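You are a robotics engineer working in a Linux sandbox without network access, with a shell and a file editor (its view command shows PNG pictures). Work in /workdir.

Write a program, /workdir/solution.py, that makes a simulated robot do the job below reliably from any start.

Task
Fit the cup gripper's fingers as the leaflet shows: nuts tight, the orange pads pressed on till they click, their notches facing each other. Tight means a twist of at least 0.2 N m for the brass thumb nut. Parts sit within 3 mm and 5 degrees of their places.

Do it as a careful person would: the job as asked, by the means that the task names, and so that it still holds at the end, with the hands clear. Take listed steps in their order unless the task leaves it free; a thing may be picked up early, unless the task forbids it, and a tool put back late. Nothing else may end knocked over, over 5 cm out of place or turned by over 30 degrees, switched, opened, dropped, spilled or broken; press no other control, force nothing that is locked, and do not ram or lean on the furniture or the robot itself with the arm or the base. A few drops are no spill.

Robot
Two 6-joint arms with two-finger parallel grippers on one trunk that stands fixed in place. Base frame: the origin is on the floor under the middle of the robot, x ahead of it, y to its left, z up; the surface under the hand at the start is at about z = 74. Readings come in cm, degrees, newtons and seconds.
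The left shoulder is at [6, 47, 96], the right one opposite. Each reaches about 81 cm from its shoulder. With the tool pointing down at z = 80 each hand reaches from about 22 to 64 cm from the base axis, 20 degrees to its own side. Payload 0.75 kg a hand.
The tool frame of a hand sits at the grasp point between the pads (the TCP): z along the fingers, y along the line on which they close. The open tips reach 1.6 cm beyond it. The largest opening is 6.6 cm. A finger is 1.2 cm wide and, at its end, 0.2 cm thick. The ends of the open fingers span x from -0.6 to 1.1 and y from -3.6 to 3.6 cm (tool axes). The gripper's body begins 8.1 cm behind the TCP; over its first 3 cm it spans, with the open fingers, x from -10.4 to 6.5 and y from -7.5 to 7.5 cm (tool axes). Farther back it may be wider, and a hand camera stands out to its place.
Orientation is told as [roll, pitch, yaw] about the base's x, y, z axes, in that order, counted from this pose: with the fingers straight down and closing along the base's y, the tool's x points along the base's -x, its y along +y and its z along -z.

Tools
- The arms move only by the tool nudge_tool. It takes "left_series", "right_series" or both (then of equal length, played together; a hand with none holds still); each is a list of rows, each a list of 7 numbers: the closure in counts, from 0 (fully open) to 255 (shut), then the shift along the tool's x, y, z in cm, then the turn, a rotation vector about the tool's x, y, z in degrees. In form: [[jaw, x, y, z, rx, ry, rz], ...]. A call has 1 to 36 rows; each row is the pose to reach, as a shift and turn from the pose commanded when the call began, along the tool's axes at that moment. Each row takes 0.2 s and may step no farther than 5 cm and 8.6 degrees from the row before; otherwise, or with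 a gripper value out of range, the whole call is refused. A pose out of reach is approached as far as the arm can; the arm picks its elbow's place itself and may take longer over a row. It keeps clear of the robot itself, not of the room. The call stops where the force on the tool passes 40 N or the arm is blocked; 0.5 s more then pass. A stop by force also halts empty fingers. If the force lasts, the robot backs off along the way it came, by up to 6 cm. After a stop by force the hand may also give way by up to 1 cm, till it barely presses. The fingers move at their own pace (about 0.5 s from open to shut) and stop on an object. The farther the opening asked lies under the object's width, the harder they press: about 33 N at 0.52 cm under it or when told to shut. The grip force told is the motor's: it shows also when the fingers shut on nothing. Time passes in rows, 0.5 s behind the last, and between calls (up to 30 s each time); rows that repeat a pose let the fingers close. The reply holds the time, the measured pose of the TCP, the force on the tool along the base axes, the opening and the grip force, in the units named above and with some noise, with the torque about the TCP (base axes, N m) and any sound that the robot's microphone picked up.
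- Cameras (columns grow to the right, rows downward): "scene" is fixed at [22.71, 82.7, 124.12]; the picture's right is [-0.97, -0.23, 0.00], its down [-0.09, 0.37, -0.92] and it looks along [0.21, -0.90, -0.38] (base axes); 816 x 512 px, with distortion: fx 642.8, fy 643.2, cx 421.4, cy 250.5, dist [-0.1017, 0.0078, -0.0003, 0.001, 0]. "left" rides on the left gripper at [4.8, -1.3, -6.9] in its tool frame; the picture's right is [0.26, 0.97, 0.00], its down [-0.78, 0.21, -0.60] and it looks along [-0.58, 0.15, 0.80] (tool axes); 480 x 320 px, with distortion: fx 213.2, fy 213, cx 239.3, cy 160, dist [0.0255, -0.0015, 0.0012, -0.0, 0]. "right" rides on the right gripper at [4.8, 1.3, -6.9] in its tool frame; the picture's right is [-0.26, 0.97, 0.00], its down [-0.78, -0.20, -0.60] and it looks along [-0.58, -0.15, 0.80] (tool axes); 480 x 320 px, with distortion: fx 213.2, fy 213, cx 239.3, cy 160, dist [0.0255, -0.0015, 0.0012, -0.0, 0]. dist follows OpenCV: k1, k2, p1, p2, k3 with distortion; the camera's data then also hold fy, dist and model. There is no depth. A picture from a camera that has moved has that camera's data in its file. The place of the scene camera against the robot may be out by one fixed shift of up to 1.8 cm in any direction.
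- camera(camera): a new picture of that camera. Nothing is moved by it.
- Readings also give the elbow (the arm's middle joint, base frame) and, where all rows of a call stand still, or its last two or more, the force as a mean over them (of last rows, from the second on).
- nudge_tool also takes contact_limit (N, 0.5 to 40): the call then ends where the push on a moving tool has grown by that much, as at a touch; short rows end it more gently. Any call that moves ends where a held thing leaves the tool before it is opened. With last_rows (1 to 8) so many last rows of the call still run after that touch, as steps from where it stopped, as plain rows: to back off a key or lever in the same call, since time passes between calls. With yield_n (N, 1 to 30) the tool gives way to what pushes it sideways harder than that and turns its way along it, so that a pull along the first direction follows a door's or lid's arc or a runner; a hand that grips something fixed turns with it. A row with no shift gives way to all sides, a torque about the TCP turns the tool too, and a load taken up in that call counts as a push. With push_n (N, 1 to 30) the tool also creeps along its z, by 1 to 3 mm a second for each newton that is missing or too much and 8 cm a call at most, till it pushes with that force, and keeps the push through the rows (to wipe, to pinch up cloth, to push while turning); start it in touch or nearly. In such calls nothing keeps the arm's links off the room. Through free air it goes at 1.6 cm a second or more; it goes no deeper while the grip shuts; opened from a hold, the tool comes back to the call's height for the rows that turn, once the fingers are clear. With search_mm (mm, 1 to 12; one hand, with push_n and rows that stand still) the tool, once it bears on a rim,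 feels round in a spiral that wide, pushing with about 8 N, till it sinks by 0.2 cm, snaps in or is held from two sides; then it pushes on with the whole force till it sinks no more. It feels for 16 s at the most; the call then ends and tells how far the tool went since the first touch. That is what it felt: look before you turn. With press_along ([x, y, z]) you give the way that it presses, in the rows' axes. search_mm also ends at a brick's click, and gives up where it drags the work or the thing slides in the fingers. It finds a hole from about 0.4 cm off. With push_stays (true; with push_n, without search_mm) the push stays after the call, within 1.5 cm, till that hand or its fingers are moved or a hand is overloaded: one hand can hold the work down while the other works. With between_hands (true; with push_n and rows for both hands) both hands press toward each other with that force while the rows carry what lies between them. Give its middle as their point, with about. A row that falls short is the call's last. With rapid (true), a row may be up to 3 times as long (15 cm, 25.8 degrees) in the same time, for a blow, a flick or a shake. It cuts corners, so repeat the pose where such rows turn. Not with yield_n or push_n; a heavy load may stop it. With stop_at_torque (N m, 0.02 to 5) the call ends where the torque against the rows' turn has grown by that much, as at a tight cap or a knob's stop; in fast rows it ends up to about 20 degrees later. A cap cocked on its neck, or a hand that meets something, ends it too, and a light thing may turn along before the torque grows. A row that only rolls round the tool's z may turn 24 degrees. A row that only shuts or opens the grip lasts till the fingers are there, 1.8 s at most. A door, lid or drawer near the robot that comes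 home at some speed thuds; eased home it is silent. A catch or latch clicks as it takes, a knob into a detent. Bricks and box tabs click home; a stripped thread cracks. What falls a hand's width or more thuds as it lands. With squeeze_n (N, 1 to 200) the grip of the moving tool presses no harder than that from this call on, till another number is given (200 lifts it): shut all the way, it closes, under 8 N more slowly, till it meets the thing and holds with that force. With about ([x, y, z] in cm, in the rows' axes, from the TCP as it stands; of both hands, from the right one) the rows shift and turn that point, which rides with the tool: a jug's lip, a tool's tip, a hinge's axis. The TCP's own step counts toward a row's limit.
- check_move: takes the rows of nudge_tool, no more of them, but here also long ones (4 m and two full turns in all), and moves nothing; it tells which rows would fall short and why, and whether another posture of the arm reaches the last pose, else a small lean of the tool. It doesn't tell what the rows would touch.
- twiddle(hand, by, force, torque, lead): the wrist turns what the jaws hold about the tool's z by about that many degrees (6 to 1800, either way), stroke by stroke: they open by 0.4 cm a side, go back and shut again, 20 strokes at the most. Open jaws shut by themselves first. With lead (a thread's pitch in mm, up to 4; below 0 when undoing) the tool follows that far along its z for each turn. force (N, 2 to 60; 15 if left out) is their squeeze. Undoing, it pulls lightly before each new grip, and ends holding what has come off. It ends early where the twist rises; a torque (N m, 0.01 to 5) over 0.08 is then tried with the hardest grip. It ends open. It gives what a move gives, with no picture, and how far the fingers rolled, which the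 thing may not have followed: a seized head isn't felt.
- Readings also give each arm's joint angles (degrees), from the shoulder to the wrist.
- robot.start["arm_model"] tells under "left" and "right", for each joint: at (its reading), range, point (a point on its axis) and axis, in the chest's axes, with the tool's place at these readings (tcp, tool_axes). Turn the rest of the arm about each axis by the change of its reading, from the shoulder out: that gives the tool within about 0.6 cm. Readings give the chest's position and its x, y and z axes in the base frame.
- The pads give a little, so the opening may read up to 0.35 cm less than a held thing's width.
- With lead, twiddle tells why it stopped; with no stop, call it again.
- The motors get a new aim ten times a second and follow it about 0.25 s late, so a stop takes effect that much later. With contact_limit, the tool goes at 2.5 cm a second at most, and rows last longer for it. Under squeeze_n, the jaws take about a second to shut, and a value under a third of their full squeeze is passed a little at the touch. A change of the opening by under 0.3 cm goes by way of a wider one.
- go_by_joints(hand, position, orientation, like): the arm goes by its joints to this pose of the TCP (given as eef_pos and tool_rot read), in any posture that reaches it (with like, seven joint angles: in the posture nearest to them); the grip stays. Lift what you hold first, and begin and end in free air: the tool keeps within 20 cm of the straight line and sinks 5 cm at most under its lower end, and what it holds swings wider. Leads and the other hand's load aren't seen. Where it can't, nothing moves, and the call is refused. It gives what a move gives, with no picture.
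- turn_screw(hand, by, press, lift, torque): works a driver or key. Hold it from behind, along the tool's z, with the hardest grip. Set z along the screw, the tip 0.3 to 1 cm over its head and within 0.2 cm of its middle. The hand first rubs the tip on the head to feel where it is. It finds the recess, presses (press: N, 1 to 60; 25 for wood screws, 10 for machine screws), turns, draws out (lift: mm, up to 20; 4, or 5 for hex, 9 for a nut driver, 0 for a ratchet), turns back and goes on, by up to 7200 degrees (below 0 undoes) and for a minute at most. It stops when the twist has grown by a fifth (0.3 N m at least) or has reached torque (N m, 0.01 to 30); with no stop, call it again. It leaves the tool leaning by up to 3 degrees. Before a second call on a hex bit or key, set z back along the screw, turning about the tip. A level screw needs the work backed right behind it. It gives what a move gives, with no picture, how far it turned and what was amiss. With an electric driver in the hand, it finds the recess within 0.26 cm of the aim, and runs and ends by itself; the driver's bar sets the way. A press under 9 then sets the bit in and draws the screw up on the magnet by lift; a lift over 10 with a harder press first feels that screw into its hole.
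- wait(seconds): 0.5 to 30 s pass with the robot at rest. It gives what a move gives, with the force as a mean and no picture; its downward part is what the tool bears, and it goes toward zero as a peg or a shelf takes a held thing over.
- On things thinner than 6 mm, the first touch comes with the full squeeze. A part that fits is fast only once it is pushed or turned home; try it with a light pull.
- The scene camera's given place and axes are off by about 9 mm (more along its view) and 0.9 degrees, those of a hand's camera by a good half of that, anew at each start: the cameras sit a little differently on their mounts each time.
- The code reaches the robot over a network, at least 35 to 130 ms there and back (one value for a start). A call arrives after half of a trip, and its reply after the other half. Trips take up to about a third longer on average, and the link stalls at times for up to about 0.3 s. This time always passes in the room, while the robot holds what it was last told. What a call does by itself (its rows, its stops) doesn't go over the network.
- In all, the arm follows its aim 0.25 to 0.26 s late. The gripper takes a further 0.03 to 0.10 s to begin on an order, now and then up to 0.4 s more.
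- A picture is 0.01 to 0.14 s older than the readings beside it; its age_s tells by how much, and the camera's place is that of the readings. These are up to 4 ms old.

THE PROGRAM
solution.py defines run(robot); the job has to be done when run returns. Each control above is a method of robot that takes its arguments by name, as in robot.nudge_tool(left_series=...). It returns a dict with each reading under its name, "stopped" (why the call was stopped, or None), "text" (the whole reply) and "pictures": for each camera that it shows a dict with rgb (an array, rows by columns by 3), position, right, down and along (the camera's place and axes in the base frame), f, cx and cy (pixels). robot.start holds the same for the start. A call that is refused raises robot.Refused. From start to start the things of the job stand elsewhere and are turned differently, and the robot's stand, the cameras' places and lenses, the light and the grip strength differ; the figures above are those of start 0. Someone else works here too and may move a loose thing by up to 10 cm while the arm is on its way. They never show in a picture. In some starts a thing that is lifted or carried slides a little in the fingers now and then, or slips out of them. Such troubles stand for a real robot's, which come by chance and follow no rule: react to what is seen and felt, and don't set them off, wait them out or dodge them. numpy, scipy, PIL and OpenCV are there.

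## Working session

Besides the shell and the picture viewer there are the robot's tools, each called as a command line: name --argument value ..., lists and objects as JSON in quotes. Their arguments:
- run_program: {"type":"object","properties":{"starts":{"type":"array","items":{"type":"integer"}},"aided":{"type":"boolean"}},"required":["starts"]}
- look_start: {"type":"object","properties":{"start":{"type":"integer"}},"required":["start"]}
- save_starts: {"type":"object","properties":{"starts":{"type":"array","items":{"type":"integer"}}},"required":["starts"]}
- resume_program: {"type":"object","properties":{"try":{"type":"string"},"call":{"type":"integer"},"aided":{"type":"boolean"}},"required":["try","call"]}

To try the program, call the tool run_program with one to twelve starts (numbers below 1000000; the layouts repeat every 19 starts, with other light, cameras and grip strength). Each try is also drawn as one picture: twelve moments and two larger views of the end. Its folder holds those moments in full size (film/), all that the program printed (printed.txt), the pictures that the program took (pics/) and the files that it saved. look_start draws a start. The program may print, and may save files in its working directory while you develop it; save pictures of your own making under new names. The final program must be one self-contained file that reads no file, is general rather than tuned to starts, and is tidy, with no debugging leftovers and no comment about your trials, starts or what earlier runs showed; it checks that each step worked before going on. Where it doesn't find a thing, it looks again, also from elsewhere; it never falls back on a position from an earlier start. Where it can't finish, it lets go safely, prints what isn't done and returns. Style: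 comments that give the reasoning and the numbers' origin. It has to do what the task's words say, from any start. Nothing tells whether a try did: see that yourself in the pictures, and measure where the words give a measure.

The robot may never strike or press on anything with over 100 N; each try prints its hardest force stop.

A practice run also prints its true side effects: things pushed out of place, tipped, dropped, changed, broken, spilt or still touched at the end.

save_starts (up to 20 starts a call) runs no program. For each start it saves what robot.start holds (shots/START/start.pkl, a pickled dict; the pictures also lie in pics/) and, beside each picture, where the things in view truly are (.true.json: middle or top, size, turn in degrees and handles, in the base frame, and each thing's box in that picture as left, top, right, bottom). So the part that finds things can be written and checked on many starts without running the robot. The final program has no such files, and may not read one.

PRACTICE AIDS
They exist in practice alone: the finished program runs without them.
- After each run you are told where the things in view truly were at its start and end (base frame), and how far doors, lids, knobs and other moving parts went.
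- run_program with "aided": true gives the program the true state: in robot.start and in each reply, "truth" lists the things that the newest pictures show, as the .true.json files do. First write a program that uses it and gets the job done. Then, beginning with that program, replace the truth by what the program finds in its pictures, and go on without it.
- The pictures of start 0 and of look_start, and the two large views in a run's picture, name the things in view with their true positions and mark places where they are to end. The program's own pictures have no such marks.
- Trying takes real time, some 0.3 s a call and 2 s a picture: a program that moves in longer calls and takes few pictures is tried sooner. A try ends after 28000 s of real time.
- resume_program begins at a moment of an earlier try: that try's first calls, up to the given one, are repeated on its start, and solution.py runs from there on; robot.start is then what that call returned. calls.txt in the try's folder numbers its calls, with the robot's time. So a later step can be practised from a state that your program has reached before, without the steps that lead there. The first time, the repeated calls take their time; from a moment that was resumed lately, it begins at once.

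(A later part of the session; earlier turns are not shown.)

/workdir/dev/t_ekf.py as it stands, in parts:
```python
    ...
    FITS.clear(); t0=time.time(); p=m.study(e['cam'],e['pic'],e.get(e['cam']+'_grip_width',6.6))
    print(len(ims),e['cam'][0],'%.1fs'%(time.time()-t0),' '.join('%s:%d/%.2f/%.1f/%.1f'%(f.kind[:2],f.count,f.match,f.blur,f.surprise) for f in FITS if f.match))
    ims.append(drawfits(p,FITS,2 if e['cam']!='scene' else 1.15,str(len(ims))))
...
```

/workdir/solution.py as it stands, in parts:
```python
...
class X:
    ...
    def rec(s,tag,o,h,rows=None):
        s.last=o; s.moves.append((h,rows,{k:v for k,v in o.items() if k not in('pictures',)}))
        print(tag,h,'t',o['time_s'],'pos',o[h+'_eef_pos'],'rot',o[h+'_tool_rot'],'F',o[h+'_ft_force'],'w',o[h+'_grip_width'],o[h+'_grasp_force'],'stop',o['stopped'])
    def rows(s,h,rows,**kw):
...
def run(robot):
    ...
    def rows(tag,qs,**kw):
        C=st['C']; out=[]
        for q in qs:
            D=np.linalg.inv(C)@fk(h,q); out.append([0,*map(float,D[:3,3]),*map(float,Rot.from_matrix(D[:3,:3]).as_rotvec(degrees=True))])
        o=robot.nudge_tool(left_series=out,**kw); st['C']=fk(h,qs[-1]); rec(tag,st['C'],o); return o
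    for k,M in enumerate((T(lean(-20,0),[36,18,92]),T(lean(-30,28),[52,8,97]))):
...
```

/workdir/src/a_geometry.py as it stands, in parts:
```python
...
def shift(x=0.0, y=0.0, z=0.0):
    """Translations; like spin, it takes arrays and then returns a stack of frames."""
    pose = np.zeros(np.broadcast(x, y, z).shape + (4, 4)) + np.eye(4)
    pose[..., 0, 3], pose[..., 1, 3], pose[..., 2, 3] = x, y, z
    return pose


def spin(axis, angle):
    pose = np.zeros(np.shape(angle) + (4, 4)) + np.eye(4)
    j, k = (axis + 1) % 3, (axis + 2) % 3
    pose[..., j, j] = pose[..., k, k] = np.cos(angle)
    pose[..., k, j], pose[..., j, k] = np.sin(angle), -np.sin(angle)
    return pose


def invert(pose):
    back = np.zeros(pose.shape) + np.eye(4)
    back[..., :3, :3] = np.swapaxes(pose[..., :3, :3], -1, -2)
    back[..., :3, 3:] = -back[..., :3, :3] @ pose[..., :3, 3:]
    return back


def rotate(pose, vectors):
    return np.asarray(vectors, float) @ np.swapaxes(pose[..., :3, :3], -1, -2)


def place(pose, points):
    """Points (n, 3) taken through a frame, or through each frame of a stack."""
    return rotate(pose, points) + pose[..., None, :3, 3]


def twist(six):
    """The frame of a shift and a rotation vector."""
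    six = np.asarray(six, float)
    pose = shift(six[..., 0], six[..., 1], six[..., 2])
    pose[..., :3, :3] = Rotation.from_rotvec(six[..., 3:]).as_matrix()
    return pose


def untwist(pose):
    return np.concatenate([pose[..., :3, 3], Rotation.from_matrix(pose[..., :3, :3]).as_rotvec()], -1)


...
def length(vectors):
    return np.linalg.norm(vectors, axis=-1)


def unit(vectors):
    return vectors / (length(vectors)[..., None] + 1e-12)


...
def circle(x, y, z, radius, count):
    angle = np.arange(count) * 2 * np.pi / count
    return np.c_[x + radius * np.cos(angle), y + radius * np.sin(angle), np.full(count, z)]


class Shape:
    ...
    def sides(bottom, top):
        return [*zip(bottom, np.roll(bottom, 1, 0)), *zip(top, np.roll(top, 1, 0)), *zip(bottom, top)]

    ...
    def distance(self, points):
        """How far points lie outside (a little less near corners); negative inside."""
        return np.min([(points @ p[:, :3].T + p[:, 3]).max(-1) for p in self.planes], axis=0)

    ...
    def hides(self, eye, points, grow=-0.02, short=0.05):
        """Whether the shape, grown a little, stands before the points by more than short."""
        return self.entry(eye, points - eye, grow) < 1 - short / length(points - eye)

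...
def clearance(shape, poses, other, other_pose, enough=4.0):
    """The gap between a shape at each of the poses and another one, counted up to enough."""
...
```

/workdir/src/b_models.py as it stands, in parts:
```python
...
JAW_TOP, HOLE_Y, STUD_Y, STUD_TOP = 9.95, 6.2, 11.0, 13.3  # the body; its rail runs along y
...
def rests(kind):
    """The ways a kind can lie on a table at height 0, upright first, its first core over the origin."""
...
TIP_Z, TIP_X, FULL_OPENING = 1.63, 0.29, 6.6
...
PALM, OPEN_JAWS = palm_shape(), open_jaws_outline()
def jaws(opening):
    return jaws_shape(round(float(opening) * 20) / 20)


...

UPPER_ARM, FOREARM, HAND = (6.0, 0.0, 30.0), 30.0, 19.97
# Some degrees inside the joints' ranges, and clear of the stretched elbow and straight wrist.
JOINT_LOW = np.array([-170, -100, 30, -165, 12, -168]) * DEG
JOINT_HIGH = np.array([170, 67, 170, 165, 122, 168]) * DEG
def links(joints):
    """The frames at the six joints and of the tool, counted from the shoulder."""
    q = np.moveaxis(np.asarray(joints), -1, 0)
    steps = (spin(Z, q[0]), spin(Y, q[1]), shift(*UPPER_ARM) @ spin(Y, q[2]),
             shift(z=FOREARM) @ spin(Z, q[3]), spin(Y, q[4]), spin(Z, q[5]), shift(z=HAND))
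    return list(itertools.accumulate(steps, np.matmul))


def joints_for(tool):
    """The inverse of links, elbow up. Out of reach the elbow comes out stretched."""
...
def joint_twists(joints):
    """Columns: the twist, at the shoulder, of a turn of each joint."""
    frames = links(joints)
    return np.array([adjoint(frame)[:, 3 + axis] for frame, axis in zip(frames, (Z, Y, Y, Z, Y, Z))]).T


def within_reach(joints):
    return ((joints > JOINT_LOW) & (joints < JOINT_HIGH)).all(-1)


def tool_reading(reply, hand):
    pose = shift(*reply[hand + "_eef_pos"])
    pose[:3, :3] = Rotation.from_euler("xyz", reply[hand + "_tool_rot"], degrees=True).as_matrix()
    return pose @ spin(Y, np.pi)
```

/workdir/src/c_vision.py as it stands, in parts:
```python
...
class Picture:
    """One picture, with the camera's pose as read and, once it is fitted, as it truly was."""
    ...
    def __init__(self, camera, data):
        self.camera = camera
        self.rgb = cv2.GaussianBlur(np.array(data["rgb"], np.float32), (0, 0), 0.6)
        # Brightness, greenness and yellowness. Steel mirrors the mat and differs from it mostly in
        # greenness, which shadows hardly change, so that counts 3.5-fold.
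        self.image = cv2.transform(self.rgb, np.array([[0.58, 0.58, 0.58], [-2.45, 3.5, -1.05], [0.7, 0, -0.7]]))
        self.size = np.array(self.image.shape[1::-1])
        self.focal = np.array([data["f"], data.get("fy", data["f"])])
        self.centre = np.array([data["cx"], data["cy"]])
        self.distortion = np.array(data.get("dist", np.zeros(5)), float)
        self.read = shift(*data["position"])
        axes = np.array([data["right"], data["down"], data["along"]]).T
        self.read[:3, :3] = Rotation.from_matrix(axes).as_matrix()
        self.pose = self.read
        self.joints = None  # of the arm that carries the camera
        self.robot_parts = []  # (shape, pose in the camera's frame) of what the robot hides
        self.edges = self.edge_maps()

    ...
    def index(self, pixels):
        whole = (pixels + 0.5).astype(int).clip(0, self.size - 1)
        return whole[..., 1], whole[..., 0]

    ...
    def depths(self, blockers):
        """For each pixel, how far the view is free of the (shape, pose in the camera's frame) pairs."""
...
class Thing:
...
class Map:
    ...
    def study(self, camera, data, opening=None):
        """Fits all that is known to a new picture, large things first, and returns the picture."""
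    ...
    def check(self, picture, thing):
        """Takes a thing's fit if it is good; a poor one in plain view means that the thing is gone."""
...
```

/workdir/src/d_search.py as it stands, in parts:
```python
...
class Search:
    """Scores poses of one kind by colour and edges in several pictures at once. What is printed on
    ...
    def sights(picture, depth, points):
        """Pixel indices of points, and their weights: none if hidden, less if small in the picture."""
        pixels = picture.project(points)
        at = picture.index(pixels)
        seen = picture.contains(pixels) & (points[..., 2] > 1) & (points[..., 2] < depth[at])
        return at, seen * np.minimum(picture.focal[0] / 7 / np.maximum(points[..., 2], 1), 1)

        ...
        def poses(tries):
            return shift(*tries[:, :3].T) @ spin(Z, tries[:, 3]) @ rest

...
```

```bash
cd /workdir && python3 - <<'E'
exec(open('/workdir/dev/lib.py').read())
from scipy.optimize import least_squares
D=[(h,o) for run in('004_start2','005_start8') for h,r,o in pickle.load(open(f'runs/{run}/moves.pkl','rb'))]
Q=np.array([np.array(o[h+'_joint angles'])[[0,1,3,4,5,6]]*DEG*([1]*6 if h=='right' else [-1,1,1,-1,1,-1]) for h,o in D]); P=np.array([np.array(o[h+'_eef_pos'])-[0,47 if h=='left' else -47,0] for h,o in D])
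def f(p):
    global UPPER_ARM,FOREARM,HAND
    UPPER_ARM,FOREARM,HAND=(p[0],0,p[1]),p[2],p[3]; return (links(Q)[-1][:,:3,3]+[p[4],0,p[5]]-P).ravel()
r=least_squares(f,[6,30,30,19.97,6,96]); print(r.x.round(3).tolist(),r.fun.std())
E
sed -i 's/self.enter("scene", Picture("scene", start\["pictures"\]\["scene"\]).read, .*/self.enter("scene", Picture("scene", start["pictures"]["scene"]).read, [1.2, 1.2, 1.5] + [1.0 * DEG] * 3)/' src/c_vision.py
```

```text
[5.957, 29.997, 30.002, 19.976, 6.002, 96.003] 0.02695946403175852
```

```bash
cd /workdir && sed -i 's/UPPER_ARM, FOREARM, HAND = (6.0, 0.0, 30.0), 30.0, 19.97/UPPER_ARM, FOREARM, HAND = (5.96, 0.0, 30.0), 30.0, 19.975/' src/b_models.py && cat > src/e_arm.py <<'E'
# -------------------------------------------------------------------------------- moving an arm

class Trouble(Exception):
    """A step did not work out; the caller looks again and tries anew."""


def resample(path, stride, turn):
    """The joint path without its first point, cut into steps of the tool no longer than given."""
    steps = untwist(invert(links(path[:-1])[-1]) @ links(path[1:])[-1])
    counts = np.ceil(np.max([length(steps[:, :3]) / stride, length(steps[:, 3:]) / turn,
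                             abs(np.diff(path, axis=0)).max(1) / (1.5 * turn)], axis=0)).clip(1)
    return np.vstack([np.linspace(a, b, int(n) + 1)[1:] for a, b, n in zip(path, path[1:], counts)])


class Arm:
    """Brings the joint readings to wanted values, to about 0.7 mm at the tool.

    Each joint sags under gravity and only starts when its aim leads by its friction play. Both
    are added to the aims. The robot takes rows relative to its last aim, which it does not tell;
    so that is tracked here, and corrected from where the joints come to rest.
    """

    def __init__(self, robot, hand, shoulder):
        self.robot, self.hand, self.shoulder = robot, hand, shoulder
        self.closure = 0
        self.read(robot.start)
        self.lose_aim()

    def read(self, reply):
        mirror = 1 if self.hand == "right" else np.array([-1, 1, 1, -1, 1, -1])
        joints = np.delete(reply[self.hand + "_joint angles"], 2) * DEG * mirror
        # The position is told far more finely than the angles, so it has the last word.
        tcp, twists = links(joints)[-1][:3, 3], joint_twists(joints)
        miss = reply[self.hand + "_eef_pos"] - self.shoulder[:3, 3] - tcp
        self.joints = joints + np.linalg.pinv(twists[:3] + np.cross(twists[3:].T, tcp).T) @ miss
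        self.opening, self.reply = reply[self.hand + "_grip_width"], reply

    @staticmethod
    def yielding(joints):
        """Each joint's sag and play, as fitted to some 500 logged moves; the play grows with the load."""
        _, shoulder, elbow, roll, bend, wrist, _ = links(joints)
        upper, fore, hand = rotate(shoulder, UPPER_ARM) / 30, elbow[:3, 2], wrist[:3, 2]
        pitch = shoulder[:3, 1]
        sag = DEG * np.array([0, np.cross(UP, 0.83 * upper + 0.72 * fore) @ pitch,
                              np.cross(UP, 0.44 * fore + 0.21 * hand) @ pitch, np.cross(UP, 0.39 * hand) @ roll[:3, 2],
                              np.cross(UP, 0.44 * hand) @ bend[:3, 1], np.cross(UP, -0.49 * wrist[:3, 0]) @ hand])
        return sag, DEG * np.array([0.26, 0.12, 0.28, 0.14, 0.11, 0.35]) + 0.52 * abs(sag)

    def lose_aim(self):
        """After the robot has changed its aim by itself, the middle of the play is the best guess."""
        self.aim = self.joints - self.yielding(self.joints)[0]
        self.doubt = np.full(6, (0.7 * DEG) ** 2)

    def send(self, rows, **options):
        rows = [[int(row[0]), *np.round(row[1:], 4).tolist()] for row in rows]
        self.read(self.robot.nudge_tool(**{self.hand + "_series": rows}, **options))

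    def follow(self, path, stride=3.0, turn=7 * DEG, free=True, **options):
        """Moves through the joint readings of path. Returns why it was stopped, or None.
        Unless the way is free, falling short tells nothing about the aim."""
        aims, at, moved = [self.aim], self.joints, np.zeros(6, bool)
        for joints in resample(np.vstack([self.joints, path]), stride, turn):
            sag, play = self.yielding(joints)
            moves = abs(joints - at) > 0.03 * DEG
            aims.append(np.where(moves, joints - sag + np.sign(joints - at) * play, aims[-1]))
            at, moved = np.where(moves, joints, at), moved | moves
        aims = resample(np.array(aims), 4.8, 8.2 * DEG)  # just inside the limits of a row
        while len(aims):
            rows = untwist(invert(links(self.aim)[-1]) @ links(aims[:36])[-1])
            rows = rows[np.maximum.accumulate(length(rows[:, 3:])) < 150 * DEG]  # rotation vectors wrap at 180
            self.send([[self.closure, *row[:3], *row[3:] / DEG] for row in rows], **options)
            self.aim, aims = aims[len(rows) - 1], aims[len(rows):]
            if self.reply["stopped"]:
                self.lose_aim()
                return self.reply["stopped"]
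        if free:  # a joint rests within some 0.13 degrees of where it should
            self.doubt += (0.08 * DEG) ** 2
            gain = moved * self.doubt / (self.doubt + (0.13 * DEG) ** 2)
            self.aim, self.doubt = self.aim + gain * (self.joints - at), (1 - gain) * self.doubt
        return None

    def set_jaws(self, opening, **options):
        """Opens or shuts to a width. The second row lets the fingers come to rest."""
        self.closure = round(255 * (1 - min(opening / FULL_OPENING, 1)))
        self.send([[self.closure] + [0.0] * 6] * 2, **options)


E
cat > src/f_cell.py <<'E'
# --------------------------------------------------------- the work cell: safe moves and looking

HANDS = ("left", "right")
TRAVEL_GAP = 3.0  # fast rows cut corners by a centimetre or so


def hanging(bearing, lean, roll=0.0):
    """A tool pointing down, its tips swung out by lean towards a bearing, then rolled.
    Unrolled, it closes level and has its camera on the side that it leans away from."""
    return spin(Z, bearing) @ spin(Y, np.pi - lean) @ spin(Z, roll)


def table_grid(x0, x1, y0, y1, step):
    spots = np.mgrid[x0:x1:step, y0:y1:step].reshape(2, -1).T
    return np.c_[spots, np.full(len(spots), TABLE)]


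class Cell:
    def __init__(self, robot):
        self.robot, self.map = robot, Map(robot.start)
        self.arms = {hand: Arm(robot, hand, self.map.shoulders[hand]) for hand in HANDS}
        self.random = np.random.default_rng(0)
        self.lenses = {hand: Picture(hand, robot.start["pictures"][hand]) for hand in HANDS}
        self.body = None

    # ---- where things are

    def tool(self, hand):
        return self.map.tool(hand, self.arms[hand].joints)

    def things(self, kind):
        return [thing for thing in self.map.things if thing.kind == kind]

    def held(self, hand):
        return next((thing for thing in self.map.things if thing.holder == hand), None)

    def standing(self, skip=()):
        return [(thing.shape, self.map.pose(thing)) for thing in self.map.things if not thing.holder and thing not in skip]

    def gaps(self, shape, poses, skip=(), table=True):
        """How clear a shape is of everything on the table at each of the poses."""
        gaps = [clearance(shape, poses, other, where) for other, where in self.standing(skip)]
        if table:
            gaps.append(place(poses, np.vstack(shape.corners))[..., 2].min(1) - TABLE)
        return np.min(gaps, axis=0)

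    def hand_gaps(self, hand, tools, opening=None):
        """How clear a hand and its load are at each of the tool poses, of the other hand too."""
        other = HANDS[hand == "left"]
        gaps = [self.gaps(PALM, tools), self.gaps(jaws(self.arms[hand].opening if opening is None else opening), tools),
                clearance(PALM, tools, PALM, self.tool(other), 10.0) - 6]
        if load := self.held(hand):
            gaps.append(self.gaps(load.shape, tools @ self.map.frames[load]))
        return np.min(gaps, axis=0)

    # ---- moving

    def drive(self, hand, path, **options):
        stopped = self.arms[hand].follow(path, **options)
        self.map.moved(hand, self.arms[hand].joints)
        return stopped

    def way(self, hand, goal):
        """A clear joint path to goal: straight if it can, else with the hand raised from the shoulder."""
        start = self.arms[hand].joints
        for lifts in sorted(itertools.product((0, 6, 12, 20, 30), repeat=2), key=sum):
            vias = [ends + lift * DEG * np.array([0, -1, 0, 0, 0.5, 0]) for ends, lift in zip((start, goal), lifts)]
            path = np.array([start, *[via.clip(JOINT_LOW, JOINT_HIGH) for via, lift in zip(vias, lifts) if lift], goal])
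            tools = self.map.tool(hand, np.vstack([start, resample(path, 2.0, 8 * DEG)]))
            gaps = self.hand_gaps(hand, tools)
            # The ends may be closer to things; from there the gap has to open steadily.
            opens = [gaps[end] - 0.2 + 0.15 * length(tools[:, :3, 3] - tools[end, :3, 3]) for end in (0, -1)]
            if (gaps >= np.minimum(np.min(opens, axis=0), TRAVEL_GAP)).all():
                return path[1:]
        return None

    def travel(self, hand, goal):
        path = self.way(hand, goal)
        if path is None:
            raise Trouble("no clear way for the %s hand" % hand)
        if stopped := self.drive(hand, path):
            raise Trouble("the %s hand was stopped: %s" % (hand, stopped))

    def straight(self, hand, target, stride=1.0, **options):
        """Moves the tool in a line. Returns why it was stopped, or None."""
        start = self.tool(hand)
        way = untwist(invert(start) @ target)
        count = int(max(length(way[:3]) / stride, length(way[3:]) / (6 * DEG))) + 1
        path = self.map.joints(hand, start @ twist(np.outer(np.arange(1, count + 1) / count, way)))
        slack = np.array([3, 2, 6, 5, 6, 5]) * DEG  # of the margin that the plans leave
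        if ((path < JOINT_LOW - slack) | (path > JOINT_HIGH + slack)).any():
            raise Trouble("out of the %s hand's reach" % hand)
        return self.drive(hand, path, **options)

    def park(self, hand):
        """Puts a hand high up before its own shoulder, out of the other's way."""
        goal = joints_for(shift(22, -2 if hand == "left" else 2, 7) @ hanging(0, 0))
        if abs(self.arms[hand].joints - goal).max() > 5 * DEG:
            self.travel(hand, goal)

    def use(self, hand):
        self.park(HANDS[hand == "left"])

    # ---- looking

    def look(self, camera):
        data = self.robot.camera(camera=camera)["pictures"][camera]
        return self.map.study(camera, data, self.arms[camera].opening if camera in HANDS else None)

    def viewpoints(self, hand, points, nearest, farthest, count=500):
        """Random clear poses from which a hand's camera looks at one of the points, past the
        fingers. Returns their joints and how well (0 to 1) each shows each point."""
        draw, lens, mount = self.random.uniform, self.lenses[hand], self.map.frames[hand, "mount"]
        bearing = draw(-np.pi, np.pi, count)
        tools = hanging(bearing, draw(0, 35 * DEG, count), draw(-np.pi, np.pi, count))
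        rays = unit(np.c_[draw(-0.3, 0.3, count), draw(-0.5, -0.15, count), np.ones(count)])
        aimed = place(mount, rays * draw(nearest, farthest, (count, 1)))
        tools[:, :3, 3] = self.random.choice(points, count) - rotate(tools, aimed[:, None])[:, 0]
        tools = tools[within_reach(self.map.joints(hand, tools))]
        tools = tools[self.hand_gaps(hand, tools) > TRAVEL_GAP] if len(tools) else tools
        own = [(jaws(self.arms[hand].opening), invert(mount))]
        depth, shows = lens.depths(own), np.zeros((len(tools), len(points)))
        for camera, row in zip(tools @ mount, shows):
            row[:] = Search.sights(lens, depth, place(invert(camera), points))[1]
            for shape, pose in self.standing():
                if shape.radius > 5:
                    back, seen = invert(pose), np.flatnonzero(row)
                    row[seen] *= ~shape.hides(place(back, camera[None, :3, 3])[0], place(back, points[seen]), short=2.5)
        return self.map.joints(hand, tools), shows

    def survey(self, hand, points, wanted, nearest, farthest, most):
        """Takes the pictures that show most of what is still wanted of the points, which lessens."""
        joints, shows = self.viewpoints(hand, points, nearest, farthest)
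        spots, pictures = self.map.tool(hand, joints)[:, :3, 3], []
        while len(pictures) < most and len(joints):
            way = abs(joints - self.arms[hand].joints).max(1)
            gains = shows @ wanted / (1 + 0.15 * way)
            best = gains.argmax()
            if gains[best] < 0.025 * len(points):
                break
            if self.way(hand, joints[best]) is not None:
                self.use(hand)
                self.travel(hand, joints[best])
                pictures.append(self.look(hand))
                wanted *= 1 - 0.6 * shows[best]
            shows[length(spots - spots[best]) < nearest / 4] = 0  # the next one from elsewhere
        return pictures

    def search(self, kind, pictures, spots, upright=False, skip=()):
        """The best score and pose of one more thing of a kind. Upright is likeliest, so it wins ties."""
        search = Search(kind, pictures, self.standing(skip))
        found = [search.best(spots, rest) for rest in rests(kind)[:1 if upright else None]]
        return max(((score * (0.9 if i else 1), pose) for i, (score, pose) in enumerate(found)), key=lambda pair: pair[0])

    def find_body(self):
        """Finds the body in the scene picture, and then has each hand look at it from two sides."""
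        scene = self.map.study("scene", self.robot.start["pictures"]["scene"])
        _, pose = self.search("body", [scene], table_grid(28, 72, -32, 32, 1.0), upright=True)
        self.body = Thing("body")
        self.map.put(self.body, pose, 4.0, 0.0, 0.0, 5 * DEG)
        self.map.check(scene, self.body)
        scene.pose = self.map.camera(scene)
        pictures = [self.map.study(hand, self.robot.start["pictures"][hand], self.arms[hand].opening) for hand in HANDS]
        scene.pose = self.map.camera(scene)
        x, y, _ = self.map.pose(self.body)[:3, 3]
        _, pose = self.search("leaflet", [scene] + pictures, table_grid(x + 5, x + 30, y - 22, y + 22, 1.0), upright=True)
        self.map.put(Thing("leaflet"), pose, 1.0, 0.1, 0.3 * DEG, 3 * DEG)

    def work_area(self, step, spread=36):
        """Spots on the table round the body that an arm can reach. The base plate counts as table."""
        body = self.map.pose(self.body)
        spots = table_grid(19, 76, body[1, 3] - spread, body[1, 3] + spread, step)
        spots[:, 2] += 0.6 * (abs(place(invert(body), spots)[:, :2]) < (5.5, 8.0)).all(1)
        room = np.min([shape.distance(place(invert(pose), spots + 0.6 * UP)) for shape, pose in self.standing()
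                       if shape.radius > 10], axis=0)
        return spots[(room > 0.3) & (np.min([length(spots - s[:3, 3]) for s in self.map.shoulders.values()], axis=0) < 79)]


E
cat > dev/hooks.py <<'E'


# ======== development hooks (not in the final program)
import pickle, time, traceback, sys, json
np.set_printoptions(suppress=True,linewidth=220,precision=2)
LOG=open('log.txt','w'); REC=[]; FITS=[]; T0=time.time(); NOW={'t':0,'n':0,'truth':{}}
def log(*a):
    print('[%d %.0f]'%(NOW['n'],NOW['t']),*a,file=LOG,flush=True)
class Spy:
    def __init__(s,r): s.r=r; s.start=r.start; s.Refused=r.Refused; NOW['truth']=r.start.get('truth')
    def __getattr__(s,name):
        def call(**kw):
            o=getattr(s.r,name)(**kw); NOW['n']+=1; NOW['t']=o.get('time_s',NOW['t'])
            if o.get('truth'): NOW['truth']=o['truth']
            REC.append((name,kw,{k:v for k,v in o.items() if k!='pictures'}))
            if name!='camera':
                h=kw.get('hand') or ('left' if 'left_series' in kw else 'right')
                extra=[l for l in o['text'].split('\n') if not l.startswith(('time_s','left_','right_','chest','left joints','right joints','truth'))]
                log('  ',name[:5],h[0],len(kw.get(h+'_series',[])),{k:v for k,v in kw.items() if 'series' not in k and k!='hand'} or '',o.get(h+'_eef_pos'),'F',o.get(h+'_ft_force'),'M',o.get(h+'_moment'),'w',o.get(h+'_grip_width'),o.get(h+'_grasp_force'),*extra,*([o['stopped']] if o['stopped'] and not any(o['stopped'] in e for e in extra) else []))
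            return o
        return call
def dots(im,uv,col,s):
    for u in uv: cv2.circle(im,(int(round((u[0]+.5)*s*4-2)),int(round((u[1]+.5)*s*4-2))),3,col,-1,cv2.LINE_AA,2)
_fit=Map.fit
def _logfit(self,p,t,*a,**k):
    f=_fit(self,p,t,*a,**k); f.kind=t.kind if t else 'jaws'; FITS.append(f); return f
Map.fit=_logfit
_study=Map.study
def _logstudy(self,camera,*a,**k):
    FITS.clear(); p=_study(self,camera,*a,**k); s=2
    log('  pic',camera,' '.join('%s:%d/%.2f/%.1f/%.1f'%(f.kind[:2],f.count,f.match,f.blur,f.surprise) for f in FITS if f.match and (f.kind!='jaws' or f.match<.8)))
    im=cv2.resize(p.rgb[...,::-1].clip(0,255).astype(np.uint8),None,fx=s,fy=s,interpolation=cv2.INTER_CUBIC)
    for f in FITS:
        if f.match and f.kind!='jaws': dots(im,f.pixels[f.hits],(0,255,0),s); dots(im,f.pixels[~f.hits],(0,0,255),s)
    cv2.imwrite('fit_%03d_%s.jpg'%(NOW['n'],camera),im); return p
Map.study=_logstudy
def deg(R): return np.degrees(Rotation.from_matrix(R[:3,:3]).as_euler('xyz'))
def show(m):
    for t in m.things: log('   ',t.kind,t.holder or '',place(m.pose(t),[t.shape.middle])[0],deg(m.pose(t)).round(1),'fitted' if t.fitted else '')
def truth(name=None):
    for t in NOW['truth'] or []:
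        if name is None or name in t['name']: log('    TRUE',t['name'],t['centre'],t['yaw'],t['tilt'])
def save(cell,tag=''):
    pickle.dump(dict(map=freeze(cell),n=NOW['n']),open('state_%03d%s.pkl'%(NOW['n'],tag),'wb'))
def freeze(c):
    m=c.map; key=lambda k:m.things.index(k) if isinstance(k,Thing) and k in m.things else None if isinstance(k,Thing) else k
    return dict(things=[{k:v for k,v in vars(t).items() if k!='shape'} for t in m.things],frames=[(key(k),m.slots[k],m.frames[k]) for k in m.slots],rest={k:v for k,v in vars(m).items() if k not in('things','frames','slots')},
        arms={h:{k:v for k,v in vars(a).items() if k not in('robot','reply')} for h,a in c.arms.items()},lenses={h:{k:v for k,v in vars(p).items() if k in('size','focal','centre','distortion')} for h,p in c.lenses.items()})
def thaw(cls,robot,path):
    d=pickle.load(open(path,'rb')); NOW['n']=d['n']; d=d['map']; c=cls.__new__(cls); m=c.map=Map.__new__(Map); vars(m).update(d['rest']); m.things=[]; m.frames={}; m.slots={}
    for t in d['things']: th=Thing(t['kind']); vars(th).update(t); m.things.append(th)
    for k,s,f in d['frames']:
        k=m.things[k] if isinstance(k,int) else Thing('nut') if k is None else k; m.slots[k]=s; m.frames[k]=f
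    c.robot=robot; c.random=np.random.default_rng(0); c.arms={}; c.lenses={}; c.body=c.things('body')[0]
    for h in HANDS:
        a=c.arms[h]=Arm.__new__(Arm); vars(a).update(d['arms'][h]); a.robot=robot; p=c.lenses[h]=Picture.__new__(Picture); vars(p).update(d['lenses'][h])
    return c
def guarded(fn):
    def run(robot):
        try: fn(Spy(robot))
        except BaseException: log(traceback.format_exc()); print(traceback.format_exc()[-300:])
        finally: pickle.dump(REC,open('rec.pkl','wb')); log('real %.0f s cpu %.0f s'%(time.time()-T0,time.process_time()))
    return run
E
cat > dev/x_survey.py <<'E'
@guarded
def run(robot):
    c=Cell(robot); c.find_body(); show(c.map); pics=[]
    area=c.work_area(2.0); wanted=np.ones(len(area))
    for hand in HANDS:
        pts=place(c.map.pose(c.body),[(x,y,JAW_TOP) for x in(-2,2) for y in(-12,-6,0,6,12)])
        c.survey(hand,pts,np.ones(len(pts)),18,26,2)
        pics+=c.survey(hand,area,wanted,24,34,6); log('wanted',np.percentile(wanted,[10,50,75,90,97]))
    pics.append(c.look('scene'))
    save(c); pickle.dump([{k:v for k,v in vars(p).items() if k not in('edges','image','robot_parts')}|{'rgb':p.rgb.round().astype(np.uint8)} for p in pics],open('pics.pkl','wb'))
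    spots=c.work_area(.5)
    for kind in('block','finger','finger','pad','pad','nut','nut','dowel','dowel'):
        t0=time.process_time(); sc,M=c.search(kind,pics,spots,upright=kind!='dowel'); log(kind,sc,'%.1fs'%(time.process_time()-t0))
        if M is not None: c.map.put(Thing(kind),M,.25,.03,.3*DEG,4*DEG)
    show(c.map); truth(); save(c,'s')
E
cat > dev/build.sh <<'E'
#!/bin/bash
cd /workdir; cat src/*.py > solution.py; if [ -n "$1" ]; then cat dev/hooks.py "$@" >> solution.py; fi; python3 -m py_compile solution.py && wc -l solution.py
E
chmod +x dev/build.sh
cat > dev/mock.py <<'E'
# kinematic stand-in with stale pictures: only catches crashes
import sys,pickle,os,numpy as np
s=sys.argv[1]; st=pickle.load(open(f'/workdir/shots/{s}/start.pkl','rb')); os.makedirs('/tmp/mock',exist_ok=True); os.chdir('/tmp/mock')
exec(compile(open('/workdir/solution.py').read(),'solution.py','exec'))
class R:
    start=st
    class Refused(Exception): pass
    def __init__(s):
        s.o={k:v for k,v in st.items() if k!='pictures'}; s.C={h:tool_reading(st,h) for h in HANDS}; s.m={h:invert(s.C[h])@Picture(h,st['pictures'][h]).read for h in HANDS}
    def nudge_tool(s,**kw):
        for h in HANDS:
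            if h+'_series' in kw:
                r=np.array(kw[h+'_series']); assert len(r)<=36; d=np.diff(np.vstack([np.zeros(7),r]),axis=0); assert length(d[:,1:4]).max()<5
                s.C[h]=s.C[h]@twist(r[-1,1:]*[1,1,1,DEG,DEG,DEG]); q=joints_for(invert(shift(6,47 if h=='left' else -47,96))@s.C[h])
                s.o[h+'_eef_pos']=s.C[h][:3,3].tolist(); s.o[h+'_joint angles']=np.insert(q/DEG*(1 if h=='right' else np.array([-1,1,1,-1,1,-1])),2,0).tolist(); s.o['time_s']+=.5+.2*len(r); s.o[h+'_grip_width']=6.6*(1-r[-1,0]/255)
        return dict(s.o)
    def camera(s,camera):
        p=dict(st['pictures'][camera])
        if camera!='scene': M=s.C[camera]@s.m[camera]; p.update(position=M[:3,3],right=M[:3,0],down=M[:3,1],along=M[:3,2],rgb=p['rgb']*0+100)
        return dict(pictures={camera:p})
run(R())
E
dev/build.sh dev/x_survey.py && python3 dev/mock.py 0; cut -c1-170 /tmp/mock/log.txt | tail -60
```

```text
1156 solution.py
[0 0]   pic scene 
[0 0]   pic left bo:185/0.88/16.2/1.3
[0 0]   pic right bo:161/0.91/12.8/0.9
[0 0]     body  [50.34 -2.3  80.65] [   0.     0.  -179.8] 
[0 0]     leaflet  [72.99 -3.82 87.4 ] [ 0.   0.  -2.7] 
[1 2]    nudge r 10  [27.85426036160133, -45.12991191287823, 102.95129294171518] F [-0.5, -0.9, -0.2] M [0.02, 0.0, -0.02] w 6.6 0.1
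[2 5]    nudge l 8  [44.794649117229255, 10.267430037655766, 98.91864195608106] F [-0.6, -0.8, 0.6] M [0.02, -0.03, 0.02] w 6.6 0.1
[3 5]   pic left 
[4 6]    nudge l 4  [48.35940529580976, 13.047109666275542, 96.59700057130426] F [-0.6, -0.8, 0.6] M [0.02, -0.03, 0.02] w 6.6 0.1
[5 6]   pic left 
[6 8]    nudge l 8  [38.12946455090601, 31.44121685858998, 93.47343360973547] F [-0.6, -0.8, 0.6] M [0.02, -0.03, 0.02] w 6.6 0.1
[7 8]   pic left 
[8 10]    nudge l 5  [52.03347297098259, 29.431893427507646, 88.92697005068838] F [-0.6, -0.8, 0.6] M [0.02, -0.03, 0.02] w 6.6 0.1
[9 10]   pic left 
[10 12]    nudge l 12  [19.95795221059577, 14.116467068132767, 93.52564104463423] F [-0.6, -0.8, 0.6] M [0.02, -0.03, 0.02] w 6.6 0.1
[11 12]   pic left 
[12 14]    nudge l 3  [18.769758205280056, 21.485249578943247, 97.74990012334914] F [-0.6, -0.8, 0.6] M [0.02, -0.03, 0.02] w 6.6 0.1
[13 14]   pic left 
[14 16]    nudge l 12  [53.10432447807798, 14.234865120922695, 96.35812424349609] F [-0.6, -0.8, 0.6] M [0.02, -0.03, 0.02] w 6.6 0.1
[15 16]   pic left 
[16 19]    nudge l 11  [32.330580456925325, -9.327147585802301, 87.24173966452214] F [-0.6, -0.8, 0.6] M [0.02, -0.03, 0.02] w 6.6 0.1
[17 19]   pic left 
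[17 19] wanted [0.04 0.11 0.2  0.38 0.56]
[18 24]    nudge l 20  [28.016236075714097, 44.94343749154257, 103.28722943027816] F [-0.6, -0.8, 0.6] M [0.02, -0.03, 0.02] w 6.6 0.1
[19 26]    nudge r 11  [50.13694966008994, -20.682062672975643, 99.13375037875463] F [-0.5, -0.9, -0.2] M [0.02, 0.0, -0.02] w 6.6 0.1
[20 26]   pic right 
[21 28]    nudge r 4  [52.39341553065096, -12.643658085978291, 94.92299798984203] F [-0.5, -0.9, -0.2] M [0.02, 0.0, -0.02] w 6.6 0.1
[22 28]   pic right 
[23 30]    nudge r 12  [49.39742110319327, -31.04007816614396, 92.98851791377004] F [-0.5, -0.9, -0.2] M [0.02, 0.0, -0.02] w 6.6 0.1
[24 30]   pic right 
[25 32]    nudge r 4  [40.66430737649725, -38.44058950154336, 92.71156712171765] F [-0.5, -0.9, -0.2] M [0.02, 0.0, -0.02] w 6.6 0.1
[26 32]   pic right 
[27 34]    nudge r 6  [24.985549368859118, -35.25966509305846, 94.64688767021299] F [-0.5, -0.9, -0.2] M [0.02, 0.0, -0.02] w 6.6 0.1
[28 34]   pic right 
[28 34] wanted [0.01 0.04 0.08 0.17 0.25]
[29 34]   pic scene bo:401/0.82/0.2/0.2 le:208/1.00/7.5/0.8
[29 34] block 0.13864254357399544 56.4s
[29 34] finger 0.09434113568951524 48.5s
[29 34] finger 0.11162463701211063 58.3s
[29 34] pad 0.0 0.2s
[29 34] pad 0.0 0.3s
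[29 34] nut 0.0 0.3s
[29 34] nut 0.0 0.3s
[29 34] dowel 0.16462160806601867 53.7s
[29 34] dowel 0.21979203620357285 55.7s
[29 34]     body  [50.33 -2.28 80.65] [   0.     0.  -179.7] 
[29 34]     leaflet  [73.   -3.83 87.45] [-0.1  0.1 -2.8] 
[29 34]     block  [46.81 19.38 75.1 ] [  0.    0.  178.8] 
[29 34]     finger  [ 21.6  -38.79  78.  ] [ 0.   0.  91.2] 
[29 34]     finger  [ 19.22 -39.85  78.  ] [ 0.   0.  90.9] 
[29 34]     dowel  [24.03 24.2  76.2 ] [0. 0. 0.] 
[29 34]     dowel  [24.  25.1 76.2] [0. 0. 0.] 
[29 34] real 278 s cpu 279 s
```

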